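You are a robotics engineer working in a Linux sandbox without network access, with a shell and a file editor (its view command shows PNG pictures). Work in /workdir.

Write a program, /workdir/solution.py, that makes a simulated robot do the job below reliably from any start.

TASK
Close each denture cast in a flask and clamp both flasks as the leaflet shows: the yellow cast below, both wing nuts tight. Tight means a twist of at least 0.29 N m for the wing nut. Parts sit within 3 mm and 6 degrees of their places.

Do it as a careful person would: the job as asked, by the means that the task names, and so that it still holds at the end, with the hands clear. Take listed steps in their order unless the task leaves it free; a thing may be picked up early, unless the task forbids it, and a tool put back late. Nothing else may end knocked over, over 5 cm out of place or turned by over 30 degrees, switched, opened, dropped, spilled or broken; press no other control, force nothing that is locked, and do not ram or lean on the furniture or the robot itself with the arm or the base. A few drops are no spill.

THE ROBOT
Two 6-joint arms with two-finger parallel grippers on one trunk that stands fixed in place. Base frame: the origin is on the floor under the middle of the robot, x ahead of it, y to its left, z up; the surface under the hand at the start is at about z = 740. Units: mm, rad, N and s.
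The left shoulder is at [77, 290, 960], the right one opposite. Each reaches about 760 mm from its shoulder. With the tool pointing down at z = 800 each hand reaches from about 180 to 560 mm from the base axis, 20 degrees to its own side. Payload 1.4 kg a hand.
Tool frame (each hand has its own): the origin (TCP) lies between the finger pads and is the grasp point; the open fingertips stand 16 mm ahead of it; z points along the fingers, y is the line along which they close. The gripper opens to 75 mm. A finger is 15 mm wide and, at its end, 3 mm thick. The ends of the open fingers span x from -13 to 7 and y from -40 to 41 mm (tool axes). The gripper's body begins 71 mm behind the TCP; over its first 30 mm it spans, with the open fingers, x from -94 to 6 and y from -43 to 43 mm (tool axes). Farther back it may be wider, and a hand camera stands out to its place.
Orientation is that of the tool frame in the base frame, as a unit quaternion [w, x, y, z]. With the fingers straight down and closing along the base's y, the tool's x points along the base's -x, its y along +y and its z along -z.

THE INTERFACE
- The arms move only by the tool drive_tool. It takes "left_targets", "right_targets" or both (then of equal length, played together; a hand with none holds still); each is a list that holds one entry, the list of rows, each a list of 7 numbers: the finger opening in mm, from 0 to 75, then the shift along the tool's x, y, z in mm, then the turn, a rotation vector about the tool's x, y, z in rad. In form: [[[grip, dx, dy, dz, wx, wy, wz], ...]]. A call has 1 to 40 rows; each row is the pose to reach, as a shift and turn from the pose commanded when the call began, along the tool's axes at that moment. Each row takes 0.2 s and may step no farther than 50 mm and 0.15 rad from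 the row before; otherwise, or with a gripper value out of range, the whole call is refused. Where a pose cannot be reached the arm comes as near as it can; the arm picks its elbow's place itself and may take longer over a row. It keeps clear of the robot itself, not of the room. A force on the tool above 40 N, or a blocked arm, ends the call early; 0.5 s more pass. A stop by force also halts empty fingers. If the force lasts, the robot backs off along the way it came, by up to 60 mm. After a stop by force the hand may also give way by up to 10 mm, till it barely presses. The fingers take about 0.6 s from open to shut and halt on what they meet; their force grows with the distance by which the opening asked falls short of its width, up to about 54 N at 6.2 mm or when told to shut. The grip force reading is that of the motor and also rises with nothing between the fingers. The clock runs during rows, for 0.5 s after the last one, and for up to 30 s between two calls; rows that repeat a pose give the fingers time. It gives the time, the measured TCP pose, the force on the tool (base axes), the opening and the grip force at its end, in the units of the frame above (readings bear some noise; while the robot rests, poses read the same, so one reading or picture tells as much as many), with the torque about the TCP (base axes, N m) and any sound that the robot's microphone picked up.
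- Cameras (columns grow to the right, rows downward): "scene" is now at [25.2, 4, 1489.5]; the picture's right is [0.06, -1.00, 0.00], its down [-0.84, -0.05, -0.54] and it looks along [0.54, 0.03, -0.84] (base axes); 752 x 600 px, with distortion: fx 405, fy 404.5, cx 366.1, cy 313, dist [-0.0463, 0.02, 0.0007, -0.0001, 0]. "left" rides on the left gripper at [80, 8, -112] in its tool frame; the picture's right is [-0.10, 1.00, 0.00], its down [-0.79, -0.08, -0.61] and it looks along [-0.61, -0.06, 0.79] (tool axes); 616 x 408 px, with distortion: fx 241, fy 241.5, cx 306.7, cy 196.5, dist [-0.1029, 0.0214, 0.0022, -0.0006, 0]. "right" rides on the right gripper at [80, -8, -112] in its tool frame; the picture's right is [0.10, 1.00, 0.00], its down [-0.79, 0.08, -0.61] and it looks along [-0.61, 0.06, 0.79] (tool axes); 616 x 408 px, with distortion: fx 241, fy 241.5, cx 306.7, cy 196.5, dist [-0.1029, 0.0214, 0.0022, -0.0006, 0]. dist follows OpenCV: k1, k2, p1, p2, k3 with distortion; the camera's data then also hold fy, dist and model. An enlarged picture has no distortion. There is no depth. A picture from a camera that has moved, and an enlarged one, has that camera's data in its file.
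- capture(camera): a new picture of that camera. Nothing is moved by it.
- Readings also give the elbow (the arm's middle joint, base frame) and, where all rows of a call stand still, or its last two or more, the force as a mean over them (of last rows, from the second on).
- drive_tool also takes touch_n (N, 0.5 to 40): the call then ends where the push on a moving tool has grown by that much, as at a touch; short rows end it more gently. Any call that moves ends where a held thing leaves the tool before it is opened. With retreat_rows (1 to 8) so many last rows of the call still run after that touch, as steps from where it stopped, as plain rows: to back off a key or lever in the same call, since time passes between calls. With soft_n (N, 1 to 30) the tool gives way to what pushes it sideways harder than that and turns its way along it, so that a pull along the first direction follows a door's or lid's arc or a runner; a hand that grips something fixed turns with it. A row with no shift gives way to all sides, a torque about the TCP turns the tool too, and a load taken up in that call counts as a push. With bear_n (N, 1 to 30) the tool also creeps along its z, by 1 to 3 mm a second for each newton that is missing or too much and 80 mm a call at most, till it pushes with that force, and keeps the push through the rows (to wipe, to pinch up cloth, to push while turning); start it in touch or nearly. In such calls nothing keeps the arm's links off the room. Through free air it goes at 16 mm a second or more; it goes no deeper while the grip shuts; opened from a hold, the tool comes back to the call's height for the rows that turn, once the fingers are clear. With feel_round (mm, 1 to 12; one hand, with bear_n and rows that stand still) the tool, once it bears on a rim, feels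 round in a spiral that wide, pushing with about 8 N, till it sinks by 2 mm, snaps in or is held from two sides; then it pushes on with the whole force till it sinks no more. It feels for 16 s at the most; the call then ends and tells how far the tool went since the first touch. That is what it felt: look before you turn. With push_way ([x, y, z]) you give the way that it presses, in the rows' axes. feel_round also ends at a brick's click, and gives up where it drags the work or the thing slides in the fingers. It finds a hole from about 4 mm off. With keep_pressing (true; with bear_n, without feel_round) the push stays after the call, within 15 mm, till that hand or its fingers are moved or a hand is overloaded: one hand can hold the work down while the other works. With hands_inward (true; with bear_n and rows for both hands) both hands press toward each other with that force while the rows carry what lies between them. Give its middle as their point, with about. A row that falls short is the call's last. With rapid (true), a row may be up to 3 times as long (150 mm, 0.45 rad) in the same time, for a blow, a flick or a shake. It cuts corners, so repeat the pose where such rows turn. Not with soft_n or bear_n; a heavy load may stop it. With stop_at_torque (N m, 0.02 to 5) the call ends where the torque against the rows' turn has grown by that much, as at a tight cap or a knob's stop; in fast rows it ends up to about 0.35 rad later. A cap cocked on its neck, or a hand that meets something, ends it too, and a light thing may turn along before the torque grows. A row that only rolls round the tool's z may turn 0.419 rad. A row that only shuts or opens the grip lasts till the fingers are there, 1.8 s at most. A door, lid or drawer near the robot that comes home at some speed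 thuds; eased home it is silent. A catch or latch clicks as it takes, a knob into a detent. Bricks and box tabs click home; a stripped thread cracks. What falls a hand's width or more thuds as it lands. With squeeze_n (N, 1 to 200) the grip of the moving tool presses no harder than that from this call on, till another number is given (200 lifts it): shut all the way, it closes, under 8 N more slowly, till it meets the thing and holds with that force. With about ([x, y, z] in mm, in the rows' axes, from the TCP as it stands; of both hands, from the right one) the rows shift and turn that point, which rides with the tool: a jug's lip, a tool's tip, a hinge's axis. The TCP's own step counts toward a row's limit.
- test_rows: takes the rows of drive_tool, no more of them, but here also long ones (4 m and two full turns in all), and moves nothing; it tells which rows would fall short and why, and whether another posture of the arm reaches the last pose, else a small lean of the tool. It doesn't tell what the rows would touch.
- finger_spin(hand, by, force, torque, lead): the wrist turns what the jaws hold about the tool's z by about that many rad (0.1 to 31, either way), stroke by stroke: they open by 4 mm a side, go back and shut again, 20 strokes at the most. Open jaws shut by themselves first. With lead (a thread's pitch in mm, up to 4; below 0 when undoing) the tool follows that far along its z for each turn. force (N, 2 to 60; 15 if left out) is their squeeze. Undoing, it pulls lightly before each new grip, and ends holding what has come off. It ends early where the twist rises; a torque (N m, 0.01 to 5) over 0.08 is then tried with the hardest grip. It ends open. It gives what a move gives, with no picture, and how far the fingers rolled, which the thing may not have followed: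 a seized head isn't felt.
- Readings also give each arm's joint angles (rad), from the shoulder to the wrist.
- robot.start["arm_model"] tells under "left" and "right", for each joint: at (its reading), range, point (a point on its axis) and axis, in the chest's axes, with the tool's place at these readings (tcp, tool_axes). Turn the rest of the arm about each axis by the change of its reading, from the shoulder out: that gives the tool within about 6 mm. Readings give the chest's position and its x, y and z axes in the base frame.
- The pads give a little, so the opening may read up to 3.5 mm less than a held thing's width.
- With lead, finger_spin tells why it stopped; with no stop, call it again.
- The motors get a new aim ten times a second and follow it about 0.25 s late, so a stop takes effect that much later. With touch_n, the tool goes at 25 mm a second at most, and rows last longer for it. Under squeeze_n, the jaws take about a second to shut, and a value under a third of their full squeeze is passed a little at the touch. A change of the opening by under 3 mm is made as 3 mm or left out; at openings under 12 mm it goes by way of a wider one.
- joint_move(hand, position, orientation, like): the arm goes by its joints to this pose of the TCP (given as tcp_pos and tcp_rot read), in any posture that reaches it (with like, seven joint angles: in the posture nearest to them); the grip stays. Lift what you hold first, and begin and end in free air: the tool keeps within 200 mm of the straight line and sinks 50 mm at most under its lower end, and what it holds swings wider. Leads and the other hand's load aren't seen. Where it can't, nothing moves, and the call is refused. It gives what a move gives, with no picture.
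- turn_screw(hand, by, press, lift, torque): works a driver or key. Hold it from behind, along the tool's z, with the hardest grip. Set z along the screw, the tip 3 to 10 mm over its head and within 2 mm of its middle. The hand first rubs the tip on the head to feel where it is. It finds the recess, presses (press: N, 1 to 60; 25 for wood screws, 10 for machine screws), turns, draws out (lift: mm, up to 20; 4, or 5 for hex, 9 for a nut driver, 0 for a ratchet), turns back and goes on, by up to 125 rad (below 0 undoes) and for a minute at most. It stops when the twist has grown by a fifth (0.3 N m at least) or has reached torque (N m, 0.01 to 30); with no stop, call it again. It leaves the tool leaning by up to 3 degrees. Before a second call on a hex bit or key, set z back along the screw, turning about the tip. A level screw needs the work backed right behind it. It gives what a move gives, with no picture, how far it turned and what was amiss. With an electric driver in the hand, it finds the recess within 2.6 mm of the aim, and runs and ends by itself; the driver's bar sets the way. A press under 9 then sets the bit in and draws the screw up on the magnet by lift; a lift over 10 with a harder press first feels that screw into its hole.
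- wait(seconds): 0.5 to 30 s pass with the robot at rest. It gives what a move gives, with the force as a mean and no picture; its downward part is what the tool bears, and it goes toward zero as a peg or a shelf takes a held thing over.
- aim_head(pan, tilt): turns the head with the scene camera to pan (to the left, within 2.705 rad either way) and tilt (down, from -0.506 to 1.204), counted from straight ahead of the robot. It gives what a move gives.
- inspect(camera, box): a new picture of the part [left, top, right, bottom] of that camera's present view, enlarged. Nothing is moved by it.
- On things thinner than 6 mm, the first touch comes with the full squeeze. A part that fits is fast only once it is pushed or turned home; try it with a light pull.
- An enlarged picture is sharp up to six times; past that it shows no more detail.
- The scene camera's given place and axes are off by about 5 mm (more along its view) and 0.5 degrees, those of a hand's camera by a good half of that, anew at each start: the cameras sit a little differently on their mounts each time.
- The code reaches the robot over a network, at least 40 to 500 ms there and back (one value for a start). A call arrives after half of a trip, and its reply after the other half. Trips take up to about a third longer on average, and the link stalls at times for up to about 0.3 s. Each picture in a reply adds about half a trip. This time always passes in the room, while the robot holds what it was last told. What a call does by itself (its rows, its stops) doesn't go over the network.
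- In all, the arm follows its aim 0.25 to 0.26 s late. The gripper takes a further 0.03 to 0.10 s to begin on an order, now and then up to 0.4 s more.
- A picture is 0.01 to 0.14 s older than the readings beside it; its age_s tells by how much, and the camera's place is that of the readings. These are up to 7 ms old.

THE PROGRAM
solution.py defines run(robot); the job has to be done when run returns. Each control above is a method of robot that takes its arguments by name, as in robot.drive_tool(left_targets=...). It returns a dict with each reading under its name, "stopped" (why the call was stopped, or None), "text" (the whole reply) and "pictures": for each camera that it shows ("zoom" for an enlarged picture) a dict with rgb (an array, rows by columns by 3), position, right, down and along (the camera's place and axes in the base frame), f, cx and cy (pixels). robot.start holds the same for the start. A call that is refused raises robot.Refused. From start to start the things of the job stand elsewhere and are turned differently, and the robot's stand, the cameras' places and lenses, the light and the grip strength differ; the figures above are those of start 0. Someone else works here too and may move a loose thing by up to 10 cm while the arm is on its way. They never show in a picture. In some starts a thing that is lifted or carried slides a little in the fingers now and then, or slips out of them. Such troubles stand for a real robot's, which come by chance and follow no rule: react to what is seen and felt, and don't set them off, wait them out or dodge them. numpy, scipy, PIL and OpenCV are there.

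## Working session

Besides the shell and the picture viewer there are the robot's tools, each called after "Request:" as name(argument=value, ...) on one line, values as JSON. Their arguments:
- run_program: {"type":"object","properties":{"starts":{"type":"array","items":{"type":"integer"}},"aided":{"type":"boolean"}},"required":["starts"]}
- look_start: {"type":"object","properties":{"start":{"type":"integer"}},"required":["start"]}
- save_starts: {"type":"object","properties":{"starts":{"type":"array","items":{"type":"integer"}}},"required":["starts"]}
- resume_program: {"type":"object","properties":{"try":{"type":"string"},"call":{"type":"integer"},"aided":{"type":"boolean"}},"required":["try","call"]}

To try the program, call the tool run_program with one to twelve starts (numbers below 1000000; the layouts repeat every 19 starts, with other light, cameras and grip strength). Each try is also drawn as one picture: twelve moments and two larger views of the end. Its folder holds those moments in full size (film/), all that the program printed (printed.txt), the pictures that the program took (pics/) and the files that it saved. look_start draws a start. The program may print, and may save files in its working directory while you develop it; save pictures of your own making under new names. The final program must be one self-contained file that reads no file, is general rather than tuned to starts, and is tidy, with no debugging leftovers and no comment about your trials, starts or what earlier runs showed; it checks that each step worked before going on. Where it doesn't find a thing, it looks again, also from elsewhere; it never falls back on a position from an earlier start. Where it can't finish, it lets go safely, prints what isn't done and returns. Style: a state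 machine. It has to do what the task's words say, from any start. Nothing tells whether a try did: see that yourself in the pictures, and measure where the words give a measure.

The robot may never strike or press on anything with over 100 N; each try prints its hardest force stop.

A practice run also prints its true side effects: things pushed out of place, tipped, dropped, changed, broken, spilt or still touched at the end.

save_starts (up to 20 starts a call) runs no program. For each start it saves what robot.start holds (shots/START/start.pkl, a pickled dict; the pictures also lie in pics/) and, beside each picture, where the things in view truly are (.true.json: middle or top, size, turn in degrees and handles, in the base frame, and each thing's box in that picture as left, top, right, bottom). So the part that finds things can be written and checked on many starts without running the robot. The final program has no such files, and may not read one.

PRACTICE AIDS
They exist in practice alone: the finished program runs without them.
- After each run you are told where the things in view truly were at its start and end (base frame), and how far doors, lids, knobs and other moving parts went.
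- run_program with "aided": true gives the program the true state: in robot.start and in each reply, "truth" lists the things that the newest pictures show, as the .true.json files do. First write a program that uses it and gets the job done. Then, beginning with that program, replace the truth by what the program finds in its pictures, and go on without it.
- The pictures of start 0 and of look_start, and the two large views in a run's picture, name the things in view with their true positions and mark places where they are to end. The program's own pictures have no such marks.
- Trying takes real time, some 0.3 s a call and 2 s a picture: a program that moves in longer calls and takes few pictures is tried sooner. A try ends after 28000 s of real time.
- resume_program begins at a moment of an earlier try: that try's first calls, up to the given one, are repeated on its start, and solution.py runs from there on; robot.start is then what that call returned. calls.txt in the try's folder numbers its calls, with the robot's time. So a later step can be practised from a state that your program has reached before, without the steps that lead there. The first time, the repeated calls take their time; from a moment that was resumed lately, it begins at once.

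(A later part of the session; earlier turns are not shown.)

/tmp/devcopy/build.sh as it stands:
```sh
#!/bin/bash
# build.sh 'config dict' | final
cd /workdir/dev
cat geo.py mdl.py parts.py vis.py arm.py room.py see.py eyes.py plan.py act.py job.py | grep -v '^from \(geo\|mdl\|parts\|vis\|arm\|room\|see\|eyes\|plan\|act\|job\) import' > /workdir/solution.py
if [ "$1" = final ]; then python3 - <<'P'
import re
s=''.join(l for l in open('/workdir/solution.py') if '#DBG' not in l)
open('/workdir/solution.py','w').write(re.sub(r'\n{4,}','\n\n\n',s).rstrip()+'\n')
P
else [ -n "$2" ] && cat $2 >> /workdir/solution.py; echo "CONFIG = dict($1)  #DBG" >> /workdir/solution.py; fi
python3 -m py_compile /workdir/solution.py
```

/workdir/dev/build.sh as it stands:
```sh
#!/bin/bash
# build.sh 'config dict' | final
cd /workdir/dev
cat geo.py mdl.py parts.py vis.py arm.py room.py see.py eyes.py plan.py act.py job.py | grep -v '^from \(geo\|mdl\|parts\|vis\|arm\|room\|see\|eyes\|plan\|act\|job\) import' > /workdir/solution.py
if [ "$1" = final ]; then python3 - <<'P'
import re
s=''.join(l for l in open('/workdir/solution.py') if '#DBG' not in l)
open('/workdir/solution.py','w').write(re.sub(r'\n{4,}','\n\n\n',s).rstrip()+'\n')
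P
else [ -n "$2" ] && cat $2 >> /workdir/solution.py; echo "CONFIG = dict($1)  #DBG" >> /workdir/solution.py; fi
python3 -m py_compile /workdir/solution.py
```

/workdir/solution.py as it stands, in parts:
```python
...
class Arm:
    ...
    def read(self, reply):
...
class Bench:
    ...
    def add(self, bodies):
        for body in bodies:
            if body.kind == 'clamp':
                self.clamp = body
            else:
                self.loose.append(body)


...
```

```bash
sed -n 2100,2640p /workdir/solution.py
```

```text
            eyes.look_around(arm, part)
            raise Trouble(f'the {part.kind} is not where it was')
        self.settle(arm, raised(part.T @ grasp.T, clearance), weighing(1.5, 1.5, 5, 3, 3, 2))
        self.slide(arm, part.T @ grasp.T, 8)
        self.settle(arm, part.T @ grasp.T, weighing(1.2, 1.2, 1.2, 3, 3, 2), 3)
        miss = gap(inv(part.T @ grasp.T) @ arm.tool(), np.eye(4))
        if norm(miss[:3]) > 6:
            self.rise(arm, 45)
            raise Trouble(f'the fingers did not get round the {part.kind}')
        return miss

    def take(self, move):
        arm, part, grasp = move.arm, move.part, move.grasp
        self.park(self.other(arm))
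        arm.grip, planned = grasp.opening, part.T
        cloud = self.bench.cloud()
        above = [arm.joints(raised(part.T @ grasp.T, z)) for z in (75, 60, 45)]
        self.travel(arm, next((q for q in above if leeway(q) > 0.02 and travel_room(arm, q, cloud) > 12),
                              raised(part.T @ grasp.T, 45)))
        self.eyes.look_around(arm, part)
        if part not in self.bench.loose or norm(gap(part.T, planned) * (1, 1, 1, 60, 60, 60)) > 12:
            raise Trouble(f'the {part.kind} has been moved')
        miss = self.approach(arm, part, grasp)
        self.drive.grip([arm], 0.0, SQUEEZE.get(part.kind, 200))
        self.bench.loose.remove(part)
        arm.held, arm.hold = part, inv(grasp.closed @ nudged(np.eye(4), miss * (1, 0, 1, 0, 1, 0)))
        low = arm.tool()
        if -5 < arm.opening - grasp.width < 4:
            self.rise(arm, 28)
            if self.eyes.feel_out(arm, self.eyes.enlarged(arm.name, self.eyes.hand(arm), around_hand(arm, part))):
                return
            self.slide(arm, low, free=False)
        self.put_back(arm, grasp.opening)
        raise Trouble(f'the {part.kind} is not well in the hand')

    def put_back(self, arm, opening):
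        """Lets go of a part that stands on something, and looks where it is."""
        part = self.let_go(arm, opening)
        lay_flat(part, 10)
        self.bench.loose.append(part)
        self.rise(arm, 45)
        self.eyes.look_around(arm, part)

    def set_down(self, move):
        arm = move.arm
        self.travel(arm, shift(z=28) @ move.goal @ inv(arm.hold))
        self.eyes.look_around(arm)
        self.settle(arm, shift(z=28) @ move.goal @ inv(arm.hold), weighing(3, 3, 8, 2, 2, 4), 2)
        self.slide(arm, shift(z=-4) @ move.goal @ inv(arm.hold), 8, free=False)
        move.part.places.append(move.goal)
        self.put_back(arm, move.grasp.opening)

    def sight(self, arm, target):
        """Finds the held part's pose against the clamp and what is on it."""
        part, eyes = arm.held, self.eyes
        corners = part.shape.hull.corners
        points = np.vstack([apply(arm.tool() @ arm.hold, corners), apply(target, block(-35, 35, -35, 35, -25, 0)),
                            apply(shift(z=-20) @ target, corners)])
        view = eyes.enlarged(arm.name, eyes.hand(arm), points)
        found = eyes.locate(arm, view, self.bench.stack)
        if not (eyes.feel_out(arm, view) and (part.kind in ('plate', 'yoke') and eyes.overlook(arm) or found)):
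            raise Trouble(f'the {part.kind} or its seat does not show')
        return arm.tool() @ arm.hold

    def miss_of(self, part, T, target):
        """The step from a part's pose to the nearest pose that is as good as the target."""
        miss = gap(target, T)
        if part.kind in ('spring', 'nut'):
            miss = gap(target @ pose(rot_z(yaw_of(T) - yaw_of(target))), T)
        return miss

    def line_up(self, arm, entry, hover):
        """Steers the held part to where lowering the upper arm alone takes it to the entry."""
        part = arm.held
        tolerance = 0.8 if part.kind in ('bottom', 'yellow cast', 'blue cast') else 0.5
        weights = weighing(tolerance, tolerance, 2.5, *[2.5 if part.kind == 'spring' else 1.3] * 2,
                           60 * tolerance / part.shape.radius)
        for _ in range(8):
            T = self.sight(arm, entry)
            J = arm.motion(T[:3, 3])
            arc = J[:, 1] / J[2, 1]
            along_arc = np.eye(6) - np.outer(arc * (1, 1, 0, 1, 1, 1), np.eye(6)[2])
            miss = self.miss_of(part, T, entry) + hover * arc
            step = correction(arm.q, J, miss, weights @ along_arc)
            if not step.any():
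                break
            self.drive.follow({arm: (arm.q + step)[None]})

    def lower(self, arm, entry, seat):
        """Lowers the held part into its entry by the upper arm alone, and leans on it."""
        T = arm.tool() @ arm.hold
        per_mm = -np.eye(6)[1] / arm.motion(T[:3, 3])[2, 1]
        inside, depth = T[2, 3] - entry[2, 3] + 1.5, min(entry[2, 3] - seat[2, 3], 7)
        path = arm.q + np.outer((inside / 2, inside, inside + depth), per_mm)
        aims = np.where(per_mm != 0, arm.aims(path), arm.aim)
        pressed = aims[-1] + arm.strain(-2 * UP, T[:3, 3])
        self.drive.send({arm: [aims[0], aims[1], aims[1], aims[2], pressed, pressed]})

    def sink(self, arm, seat):
        """Takes the held part down the posts in short steps, and shakes it where it sticks."""
        sticking = 0
        while sticking < 3:
            T = arm.tool() @ arm.hold
            height = T[2, 3] - seat[2, 3]
            if height < 2.5:
                return
            depth = min(height + 1, 6 if sticking else 18)
            shakes = np.repeat(SHAKES, 2, 0) if sticking else np.zeros((0, 6))
            poses = [levelled(T, T[2, 3] - share * depth) for share in eased(depth, 7)]
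            poses += [nudged(poses[-1], shake) for shake in shakes] + poses[-1:]
            path = reached(arm, [T @ inv(arm.hold) for T in poses])
            aims = arm.aims(path) + arm.strain(-2 * UP, T[:3, 3])
            self.drive.send({arm: [*aims[:-1], aims[-2]]})
            sunk = T[2, 3] - (arm.tool() @ arm.hold)[2, 3]
            sticking = sticking + 1 if sunk < depth / 2 else 0

    def put_on(self, move):
        """Seats the held part on the clamp."""
        arm, part, seat = move.arm, move.part, move.goal
        entry = shift(z=STEPS[len(self.bench.clamp.riders)][2]) @ seat
        self.travel(arm, shift(z=13) @ entry @ inv(arm.hold), 90)
        self.eyes.look_around(arm)
        self.travel(arm, shift(z=13) @ entry @ inv(arm.hold))
        for _ in range(4):
            self.line_up(arm, entry, 6)
            self.lower(arm, entry, seat)
            if entry[2, 3] > seat[2, 3] + 8:
                self.sink(arm, seat)
            miss = self.miss_of(part, self.sight(arm, seat), seat)
            if near_seat(part, miss * (1, 1, 1, 0.7, 0.7, 1)):
                return
            self.lift_off(move)
        raise Trouble(f'the {part.kind} does not go on')

    def leave(self, move):
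        """Lets go of the part on the clamp."""
        self.bench.loose.append(self.let_go(move.arm, move.grasp.width + RELEASE + 2))
        self.rise(move.arm, max(25, STEPS[len(self.bench.clamp.riders)][2] - 15))

    def check(self, move):
        """Looks whether a part that was let go over the clamp sits as it should; if not, it stays loose."""
        arm, part, seat, bench = move.arm, move.part, move.goal, self.bench
        for guess in (part.T, seat, part.T):
            part.move(guess)
            points = np.vstack([part.cloud, part.cloud - 25 * UP, part.T[:3, 3] + block(-40, 40, -40, 40, 0, 0)])
            view = self.eyes.look_at(arm, bench.stack, points)
            if (view and self.eyes.fit_part(view, part, information(np.ones(6)), (1.2, 3, 7), 0.52, 0.38)
                    and (part.T[2, 3] > seat[2, 3] - 6 or part.kind in ('spring', 'nut'))):
                break
            self.rise(arm, 12)
        else:
            bench.loose.remove(part)
            raise Trouble(f'the {part.kind} does not show on the clamp')
        miss = self.miss_of(part, part.T, seat)
        if not near_seat(part, miss) or part.kind == 'nut':
            raise Trouble(f'the {part.kind} sits badly')
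        part.move(levelled(part.T, seat[2, 3]))
        bench.loose.remove(part)
        bench.clamp.riders.append(part)
        self.rise(arm, 16)

    def lift_off(self, move):
        """Raises the held part over what guides it, if it is on the clamp."""
        arm = move.arm
        offset = (arm.tool() @ arm.hold)[:3, 3] - move.goal[:3, 3]
        height = STEPS[len(self.bench.clamp.riders)][2] + 9 - offset[2]
        if norm(offset[:2]) < 30 and height > 0:
            self.rise(arm, height)

    def lower_away(self, arm):
        """Lowers what a hand still holds till it stands on something, and lets go."""
        path = straight(arm, shift(z=TABLE - 3 - (arm.tool() @ arm.hold)[2, 3]) @ arm.tool())
        try:
            self.drive.follow({arm: path}, False, touch_n=10)
        except Stopped:
            pass
        self.let_go(arm, arm.opening + 16)

    def free(self, arm):
        """Opens a hand that carries nothing, and raises it if it is at work."""
        if arm.opening > arm.grip + 2 or arm.grip == 0:
            self.drive.relax([arm])
            self.drive.grip([arm], min(arm.opening + 16, 75.0))
        if travel_room(arm, arm.q, self.bench.cloud()) < 12:
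            self.rise(arm, 30)

    def roll(self, screw, start, end, stride):
        """The path on which the hand turns about a nut."""
        headings = start + eased(abs(end - start), stride) * (end - start)
        return reached(screw.arm, map(screw.grip, headings))

    def turn(self, screw, end, push=0.0):
        """Turns the gripped nut on to a heading; returns the twist that is read there."""
        arm, nut = screw.arm, screw.nut
        rapid = not push and screw.heading - end > rad(60)
        path = self.roll(screw, screw.heading, end, 0.3 if rapid else 0.11)
        aims = arm.aims(path) + [arm.strain(-push * UP, nut.T[:3, 3], q) for q in path]
        try:
            self.drive.send({arm: [*aims, aims[-1], aims[-1]]}, rapid=rapid, stop_at_torque=0.9)
        except Stopped:
            end, screw.twist = heading_from(arm, arm.tool()), NEARLY_TIGHT
            raise
        finally:
            screw.advance(end)
        return arm.torque[2]

    def start_thread(self, move):
        """Gives the nut on the post's tip its first half turn, and tries it with a light pull."""
        arm, nut = move.arm, move.part
        nut.move(flat(*move.goal[:2, 3], yaw_of(nut.T), nut.T[2, 3]))
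        screw = Screw(arm, nut)
        first = screw.heading
        for end in np.linspace(first, -HALF_STROKE, 4)[1:]:
            screw.idle.append(self.turn(screw, end, 5))
            if screw.idle[-1] > 0.4:
                self.turn(screw, first + 0.1)
                raise Trouble('the nut is cocked on its post')
        self.drive.relax([arm])
        low = arm.tool()[2, 3]
        self.rise(arm, 8)
        if arm.tool()[2, 3] > low + 2.5:
            raise Trouble('the thread has not taken')
        threaded = nut.T
        self.let_go(arm, NUT_OPENING).move(threaded)
        self.bench.clamp.riders.append(nut)
        return screw

    def see_nut(self, screw):
        """Finds how a nut on its post stands and how far it has come down."""
        arm, nut = screw.arm, screw.nut
        points = np.vstack([around_hand(arm, nut), apply(nut.T, block(-35, 35, -35, 35, -25, 0))])
        view = self.eyes.look_at(arm, [body for body in self.bench.stack if body is not nut], points)
        expected = nut.T
        for turn in np.radians([0, 30, -30, 60, -60, 90]) if view else []:
            nut.move(expected @ pose(rot_z(turn)))
            if self.eyes.fit_part(view, nut, information((0.8, 0.8, 0.8, 0.5, 0.5, 7)), (1, 2), 0.5, 0.44):
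                break
        else:
            nut.move(expected)
            raise Trouble('the nut does not show on its post')
        nut.move(levelled(nut.T, nut.T[2, 3]))

    def regrip(self, screw):
        """Takes a nut on its post between the wings, as early in the stroke as they allow."""
        arm = screw.arm
        arm.grip = NUT_OPENING
        if norm(arm.tool()[:3, 3] - screw.grip(0)[:3, 3]) > 10:
            self.park(self.other(arm))
            screw.start_over()
            self.travel(arm, shift(z=32) @ screw.grip(screw.heading))
            self.eyes.look_around(arm)
            self.see_nut(screw)
            screw.start_over()
            self.settle(arm, shift(z=32) @ screw.grip(screw.heading), weighing(2, 2, 8, 4, 4, 6), 2)
            self.slide(arm, screw.grip(screw.heading), 8)
        for _ in range(4):
            screw.start_over()
            heading = heading_from(arm, arm.tool())
            if abs(heading - screw.heading) > rad(6):
                self.drive.follow({arm: self.roll(screw, heading, screw.heading, 0.3)}, False, rapid=True)
            self.see_nut(screw)
            if abs(wrap(screw.wings() - heading_from(arm, arm.tool()), math.pi)) < rad(9):
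                break
        screw.heading = heading_from(arm, arm.tool())
        self.settle(arm, screw.grip(screw.heading), weighing(1.8, 1.8, 1.5, 3, 3, 5), 5)
        self.drive.grip([arm], 0.0)
        if not 15 < arm.opening < 23:
            raise Trouble('the fingers did not close on the nut')

    def wind(self, screw, twist):
        """Turns a nut on its post for one stroke, or till it resists with this twist."""
        self.regrip(screw)
        while screw.heading > -HALF_STROKE and screw.twist < twist:
            screw.feel(self.turn(screw, max(screw.heading - screw.step(twist), -HALF_STROKE)))
        self.drive.relax([screw.arm])
        self.drive.grip([screw.arm], NUT_OPENING)

    def rake(self, rake):
        """Draws a part nearer."""
        arm, part = rake.arm, rake.part
        self.park(self.other(arm))
        arm.grip, planned = rake.opening, part.T
        self.travel(arm, shift(z=45) @ rake.start())
        self.eyes.look_around(arm, part)
        if part not in self.bench.loose or norm(gap(part.T, planned) * (1, 1, 1, 60, 60, 60)) > 20:
            raise Trouble(f'the {part.kind} has been moved')
        self.slide(arm, shift(z=20) @ rake.start())
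        self.settle(arm, shift(z=20) @ rake.start(), weighing(3, 3, 5, 4, 4, 4))
        self.slide(arm, rake.start(), 8)
        self.settle(arm, rake.start(), weighing(3, 3, 1.5, 4, 4, 4))
        self.slide(arm, shift(*-(rake.length + 8) * rake.way) @ rake.start(), free=False)
        self.slide(arm, shift(*10 * rake.way + 45 * UP) @ arm.tool(), free=False)
        part.move(shift(*-rake.length * rake.way) @ part.T)

    def pull(self, drag):
        """Pulls the clamp to where the hands reach its top."""
        clamp, drive = self.bench.clamp, self.drive
        for arm in self.arms:
            arm.grip = 50.0
            self.travel(arm, drag.grips(clamp.T)[arm] @ shift(z=-62))
            if not self.eyes.look_around(arm, clamp):
                raise Trouble('the clamp is not where it was')
        grips = drag.grips(clamp.T)
        try:
            drive.follow({arm: straight(arm, grips[arm]) for arm in self.arms})
            for arm in self.arms:
                self.settle(arm, grips[arm], weighing(3, 3, 4, 4, 4, 4))
            drive.grip(self.arms, 0.0)
            if not all(5 < arm.opening < 13 for arm in self.arms):
                raise Trouble('the hands did not get hold of the posts')
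            self.haul(drag)
        finally:
            drive.relax(self.arms)
            drive.grip(self.arms, 50.0)
            drive.follow({arm: straight(arm, arm.tool() @ shift(z=-58), 20) for arm in self.arms}, False)

    def haul(self, drag):
        """Moves the gripped clamp to its goal, aiming beyond it by what the arms fall short."""
        clamp = self.bench.clamp
        start, aim = clamp.T, drag.goal
        for _ in range(3):
            step = gap(aim, start)
            poses = [nudged(start, share * step) for share in eased(norm(step[:3]) + 70 * abs(step[5]), 10)]
            try:
                self.drive.follow({arm: reached(arm, [drag.grips(T)[arm] for T in poses]) for arm in self.arms}, False)
            finally:
                low, high = (apply(arm.tool(), (0, 0, -POST_GRIP_DEPTH))
                             for arm in sorted(self.arms, key=drag.posts.get))
                clamp.move(flat(*(low + high)[:2] / 2, math.atan2(*(high - low)[1::-1])))
            miss = gap(drag.goal, clamp.T)
            if norm(miss[:2]) < 6 and abs(miss[5]) < rad(5):
                break
            start, aim = aim, nudged(aim, miss)


def near_seat(part, miss):
    if part.kind == 'spring':
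        return norm(miss[:2]) < 5 and abs(miss[2]) < 7
    return norm(miss[:2]) < 2.6 and abs(miss[2]) < 2.6 and norm(miss[3:]) < rad(4)


def around_hand(arm, part):
    """Points that frame a part and the fingertips."""
    return np.vstack([part.cloud[::5], apply(arm.tool(), block(-22, 22, -25, 25, 5, 25))])
# ---------------------------------------------------------------- the job

MOST_STATES, MOST_TROUBLES = 400, 30


class Job:
    """The state machine: each state does its work and returns the next state, or None at the end."""

    def __init__(self, robot):
        self.hands = Hands(robot)
        self.bench, self.eyes, self.arms = self.hands.bench, self.hands.eyes, self.hands.arms
        self.move, self.drag, self.screws, self.spots = None, None, [], []
        self.troubles, self.pulls, self.attempts, self.looks = 0, 0, 0, 0

    def run(self):
        state = self.begin
        for count in itertools.count():
            try:
                state = state()
            except Exception as trouble:
                print(f'{state.__name__}: {trouble}')
                self.troubles += 1
                state = None if state == self.finish else self.finish if state == self.give_up else self.recover
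            if not state:
                return self.report()
            if (self.troubles > MOST_TROUBLES or count > MOST_STATES) and state != self.finish:
                state = self.give_up

    def begin(self):
        doubtful = [arm for arm in self.arms if not self.eyes.calibrate(arm)]
        self.hands.drive.follow({arm: swing(arm, arm.q, PARKED[arm.side]) for arm in self.arms})
        for arm in doubtful:
            if not self.eyes.calibrate(arm):
                print(f'the {arm.name} camera does not show its fingers well')
        return self.survey

    def survey(self):
        self.hands.park(*self.arms)
        for turn in (0, -0.3, 0.3):
            self.spots = self.eyes.survey(turn)
            if not self.bench.missing():
                return self.choose
        if self.bench.clamp:
            self.spots += [self.bench.clamp.T[:2, 3] + (110, y) for y in (50, -50)]
        return self.scout

    def scout(self):
        if not (self.spots and self.bench.missing()):
            return self.choose
        self.hands.scout(self.spots.pop(0))
        return self.scout

    def choose(self):
        bench = self.bench
        if not bench.clamp:
            return self.look_again('clamp')
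        if self.slack():
            return self.wind
        if len(bench.clamp.riders) == len(STEPS):
            return self.finish
        if len(bench.pile()) > 1:
            return self.unpile
        kind, self.attempts = STEPS[len(bench.clamp.riders)][0], 0
        far = not bench.clamp.riders and self.pulls < 3 and post_reach(bench.clamp.T) > 398 + 8 * self.pulls
        self.drag = far and plan_drag(bench, self.arms)
        self.move = self.drag and clearing_move(bench, self.arms, self.drag)
        if self.drag and not self.move:
            return self.pull
        self.move = self.move or next_move(bench, self.arms)
        if self.move:
            return self.take
        rakes = (plan_rake(bench, self.arms, part) for part in bench.loose if part.kind == kind and lay_flat(part, 3))
        self.move = next(filter(None, rakes), None)
        return self.rake if self.move else self.look_again(kind)

    def look_again(self, kind):
        """Forgets the parts of a kind that can't be taken, and has them looked for anew."""
        print(f'no {kind} is within reach')
        self.looks += 1
        if self.looks > 4:
            return self.give_up
        self.hands.park(*self.arms)
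        self.spots = [part.middle[:2] for part in self.bench.loose if part.kind == kind]
        self.bench.loose = [part for part in self.bench.loose if part.kind != kind]
        return self.scout if self.spots and self.looks % 2 else self.survey

    def unpile(self):
        self.move = removal(self.bench, self.arms, self.bench.pile()[-1], around(self.bench.clamp, 45))
        return self.take if self.move else self.give_up

    def rake(self):
        self.hands.rake(self.move)
        return self.survey

    def pull(self):
        self.hands.pull(self.drag)
        self.pulls += 1
        return self.survey

    def take(self):
        self.bench.botched.append(self.move.part.T @ self.move.grasp.T)
        self.hands.take(self.move)
        self.bench.botched, self.looks = [], 0
        return self.put_on if self.move.to_seat else self.set_down

    def set_down(self):
        self.hands.set_down(self.move)
        return self.survey if self.bench.missing() else self.choose

    def put_on(self):
        self.hands.put_on(self.move)
        return self.thread if self.move.part.kind == 'nut' else self.leave

    def leave(self):
        self.hands.leave(self.move)
        return self.check

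    def check(self):
        self.hands.check(self.move)
        return self.survey if len(self.bench.clamp.riders) == 2 * FLASK_STEPS else self.choose

    def thread(self):
        self.screws.insert(0, self.hands.start_thread(self.move))
        return self.wind

    def wanted_twist(self):
        return TIGHT if len(self.screws) == len(POSTS) else SNUG

    def slack(self):
        return [screw for screw in self.screws if screw.twist < self.wanted_twist()]

    def wind(self):
        """One stroke.  The nut that was tightened last may have eased the other, so that is tried once more."""
        screw = self.slack()[0]
        self.hands.wind(screw, self.wanted_twist())
        if screw in self.slack():
            return self.wind
        if screw is not self.screws[0]:
            self.screws[0].twist = NEARLY_TIGHT
        self.hands.rise(screw.arm, 32)
        return self.choose

    def recover(self):
        hands, move = self.hands, self.move
        for arm in self.arms:
            if not arm.held:
                hands.free(arm)
            elif arm.opening < max(move.grasp.width - 12, 1.5):
                print(f'the {arm.held.kind} has slipped out of the hand')
                part = hands.let_go(arm, move.grasp.opening)
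                if move.to_seat and norm(part.T[:2, 3] - move.goal[:2, 3]) < 30:
                    self.bench.loose.append(part)
                    hands.rise(arm, 20)
                    return self.check
                arm.grip = 75.0
                hands.rise(arm, 45)
                self.eyes.look_around(arm)
            else:
                self.attempts += 1
                if move.to_seat:
                    hands.lift_off(move)
                return self.put_on if move.to_seat and self.attempts < 3 else self.put_aside
        return self.survey

    def put_aside(self):
        move, bench = self.move, self.bench
        for self.move in relay(bench, move.part, [move], [], bench.cloud(), around(bench.clamp, 45)):
            self.hands.set_down(self.move)
            bench.botched.append(move.part.T @ move.grasp.T)
            return self.survey
        raise Trouble(f'no free place for the {move.part.kind}')

    def give_up(self):
        for arm in self.arms:
            if arm.held:
                if self.move.to_seat:
                    self.hands.lift_off(self.move)
                self.put_aside()
        return self.finish

    def finish(self):
        for arm in self.arms:
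            if arm.held:
                self.hands.lower_away(arm)
            self.hands.free(arm)
        self.hands.park(*self.arms)

    def report(self):
        left = [f'the {kind} is not on' for kind, _, _ in STEPS[len(self.bench.stack[1:]):]]
        left += ['a wing nut is not tight' for screw in self.screws if screw.twist < NEARLY_TIGHT or screw.height() > 3]
        print('Not done: ' + '; '.join(left) if left else 'Both flasks are clamped and both wing nuts are tight.')


def run(robot):
    Job(robot).run()
```

```bash
cd /workdir/dev && python3 - <<'P'
s=open('build.sh').read()
s=s.replace("open('/workdir/solution.py','w')","s=re.sub(r'\\n+(# -{20})',r'\\n\\n\\n\\1',s)\nopen('/workdir/solution.py','w')")
open('build.sh','w').write(s)
P
./build.sh final && grep -n -B3 '^# -----' /workdir/solution.py | head -70
python3 - <<'P'
import ast,re
src=open('/workdir/solution.py').read()
t=ast.parse(src)
names=set()
for n in ast.walk(t):
    if isinstance(n,(ast.FunctionDef,ast.ClassDef)): names.add(n.name)
for n in t.body:
    if isinstance(n,ast.Assign):
        for x in ast.walk(n.targets[0]):
            if isinstance(x,ast.Name): names.add(x.id)
print([n for n in names if len(re.findall(r'\b'+n+r'\b',src))<2])
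# attributes set but never read
st={};ld=set()
for n in ast.walk(t):
    if isinstance(n,ast.Attribute):
        if isinstance(n.ctx,ast.Store): st[n.attr]=n.lineno
        else: ld.add(n.attr)
print({k:v for k,v in st.items() if k not in ld})
# locals set but never read, undefined names
import builtins
top={n.id for b in t.body for n in ast.walk(b) if isinstance(b,ast.Assign) and isinstance(n,ast.Name) and isinstance(n.ctx,ast.Store)}|{b.name for b in t.body if isinstance(b,(ast.FunctionDef,ast.ClassDef))}|{(a.asname or a.name).split('.')[0] for b in t.body if isinstance(b,(ast.Import,ast.ImportFrom)) for a in b.names}
def fns(body):
    for b in body:
        if isinstance(b,ast.FunctionDef): yield b
        elif isinstance(b,ast.ClassDef): yield from fns(b.body)
for f in fns(t.body):
    s={n.id for n in ast.walk(f) if isinstance(n,ast.Name) and isinstance(n.ctx,ast.Store)}
    a={n.arg for n in ast.walk(f) if isinstance(n,ast.arg)}|{n.name for n in ast.walk(f) if isinstance(n,(ast.FunctionDef,ast.ExceptHandler)) and n.name}
    l={n.id for n in ast.walk(f) if isinstance(n,ast.Name) and isinstance(n.ctx,ast.Load)}
    u=(s|{n.arg for n in ast.walk(f) if isinstance(n,ast.arg)})-l-{'_','self'}
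    if u: print('unused',f.name,u)
    d=l-s-a-top-set(dir(builtins))
    if d: print('UNDEFINED',f.name,d)
P
mkdir -p bak8 && cp *.py build.sh bak8/ && cp /workdir/solution.py /workdir/dev/bak8/final_a.txt
```

```text
10-from scipy.spatial.transform import Rotation
11-
12-
13:# ---------------------------------------------------------------- poses
--
95-    return v / np.maximum(norm(v, axis=-1, keepdims=True), 1e-9)
96-
97-
98:# ---------------------------------------------------------------- shapes
--
344-FINGERS = {sign: finger_shape(sign) for sign in (1, -1)}
345-
346-
347:# ---------------------------------------------------------------- fitting shapes to pictures
--
668-    return sum(edges.support() * edges.weights.sum() for edges in groups) / max(total, 1e-6), total
669-
670-
671:# ---------------------------------------------------------------- arms
--
964-    return best
965-
966-
967:# ---------------------------------------------------------------- room to move
--
1037-    return room
1038-
1039-
1040:# ---------------------------------------------------------------- grasps
--
1126-GRASPS = {kind: grasps_of(kind) for kind in SHAPES if kind != 'clamp'}
1127-
1128-
1129:# ---------------------------------------------------------------- finding parts on the table
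--
1344-    return CELL * ndimage.distance_transform_edt(np.pad(table & ~marked, 1))[1:-1, 1:-1], np.vstack(leaning)
1345-
1346-
1347:# ---------------------------------------------------------------- what is known, and how it is kept true
--
1583-        return found
1584-
1585-
1586:# ---------------------------------------------------------------- planning
--
1859-    return next(iter(by_cost(moves)), None)
1860-
1861-
1862:# ---------------------------------------------------------------- bringing the clamp within reach
--
1975-    return rake if cost < np.inf else None
1976-
1977-
1978:# ---------------------------------------------------------------- what the hands do
--
2448-    return np.vstack([part.cloud[::5], apply(arm.tool(), block(-22, 22, -25, 25, 5, 25))])
2449-
2450-
2451:# ---------------------------------------------------------------- the job
['__len__']
{'force': 761}
```

```bash
cd /workdir/dev && grep -n '\.force' arm.py act.py job.py eyes.py plan.py | cut -c1-170; sed -i "s|^\(        self.force = np.array(reply\[self.name + '_ft_force'\])\)$|\1  #DBG|" arm.py && ./build.sh final && grep -n 'force' /workdir/solution.py; cp arm.py bak8/; cp /workdir/solution.py bak8/final_a.txt; md5sum /workdir/solution.py; cd /workdir && python3 -c "import time;t=time.time();import solution;print(time.time()-t)"
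```

```text
arm.py:92:        self.force = np.array(reply[self.name + '_ft_force'])
arm.py:242:            log(f'  f {arm.name[0]} n{len(path)}', (arm.q - path[-1]) * 1000, 'mm', gap(arm.tool(), arm.tool(path[-1]))[:3], arm.held and arm.held.kind, arm.fo
act.py:248:            log('sink', float(height), float(sunk), deg(gap(arm.tool() @ arm.hold, seat)), arm.force)  #DBG
act.py:263:            log('lowered', deg(self.miss_of(part, arm.tool() @ arm.hold, seat)), arm.force)  #DBG
act.py:342:        log('turn', round(math.degrees(end)), (arm.q - path[-1]) * 1000, arm.force, arm.torque * 100, arm.opening)  #DBG
act.py:359:        log('pull', arm.tool()[2, 3] - low, arm.force)  #DBG
act.py:475:            log('dragged', deg(miss), [arm.force for arm in self.arms])  #DBG
810:    def strain(self, force, point, q=None):
811:        """How far the commands must lead the joints for the tool to exert a force."""
812:        return self.motion(point, q)[:3].T @ force / 1000 / STIFFNESS
547a540a046a741045ff229f4763a0c9  /workdir/solution.py
1.6522252559661865
```

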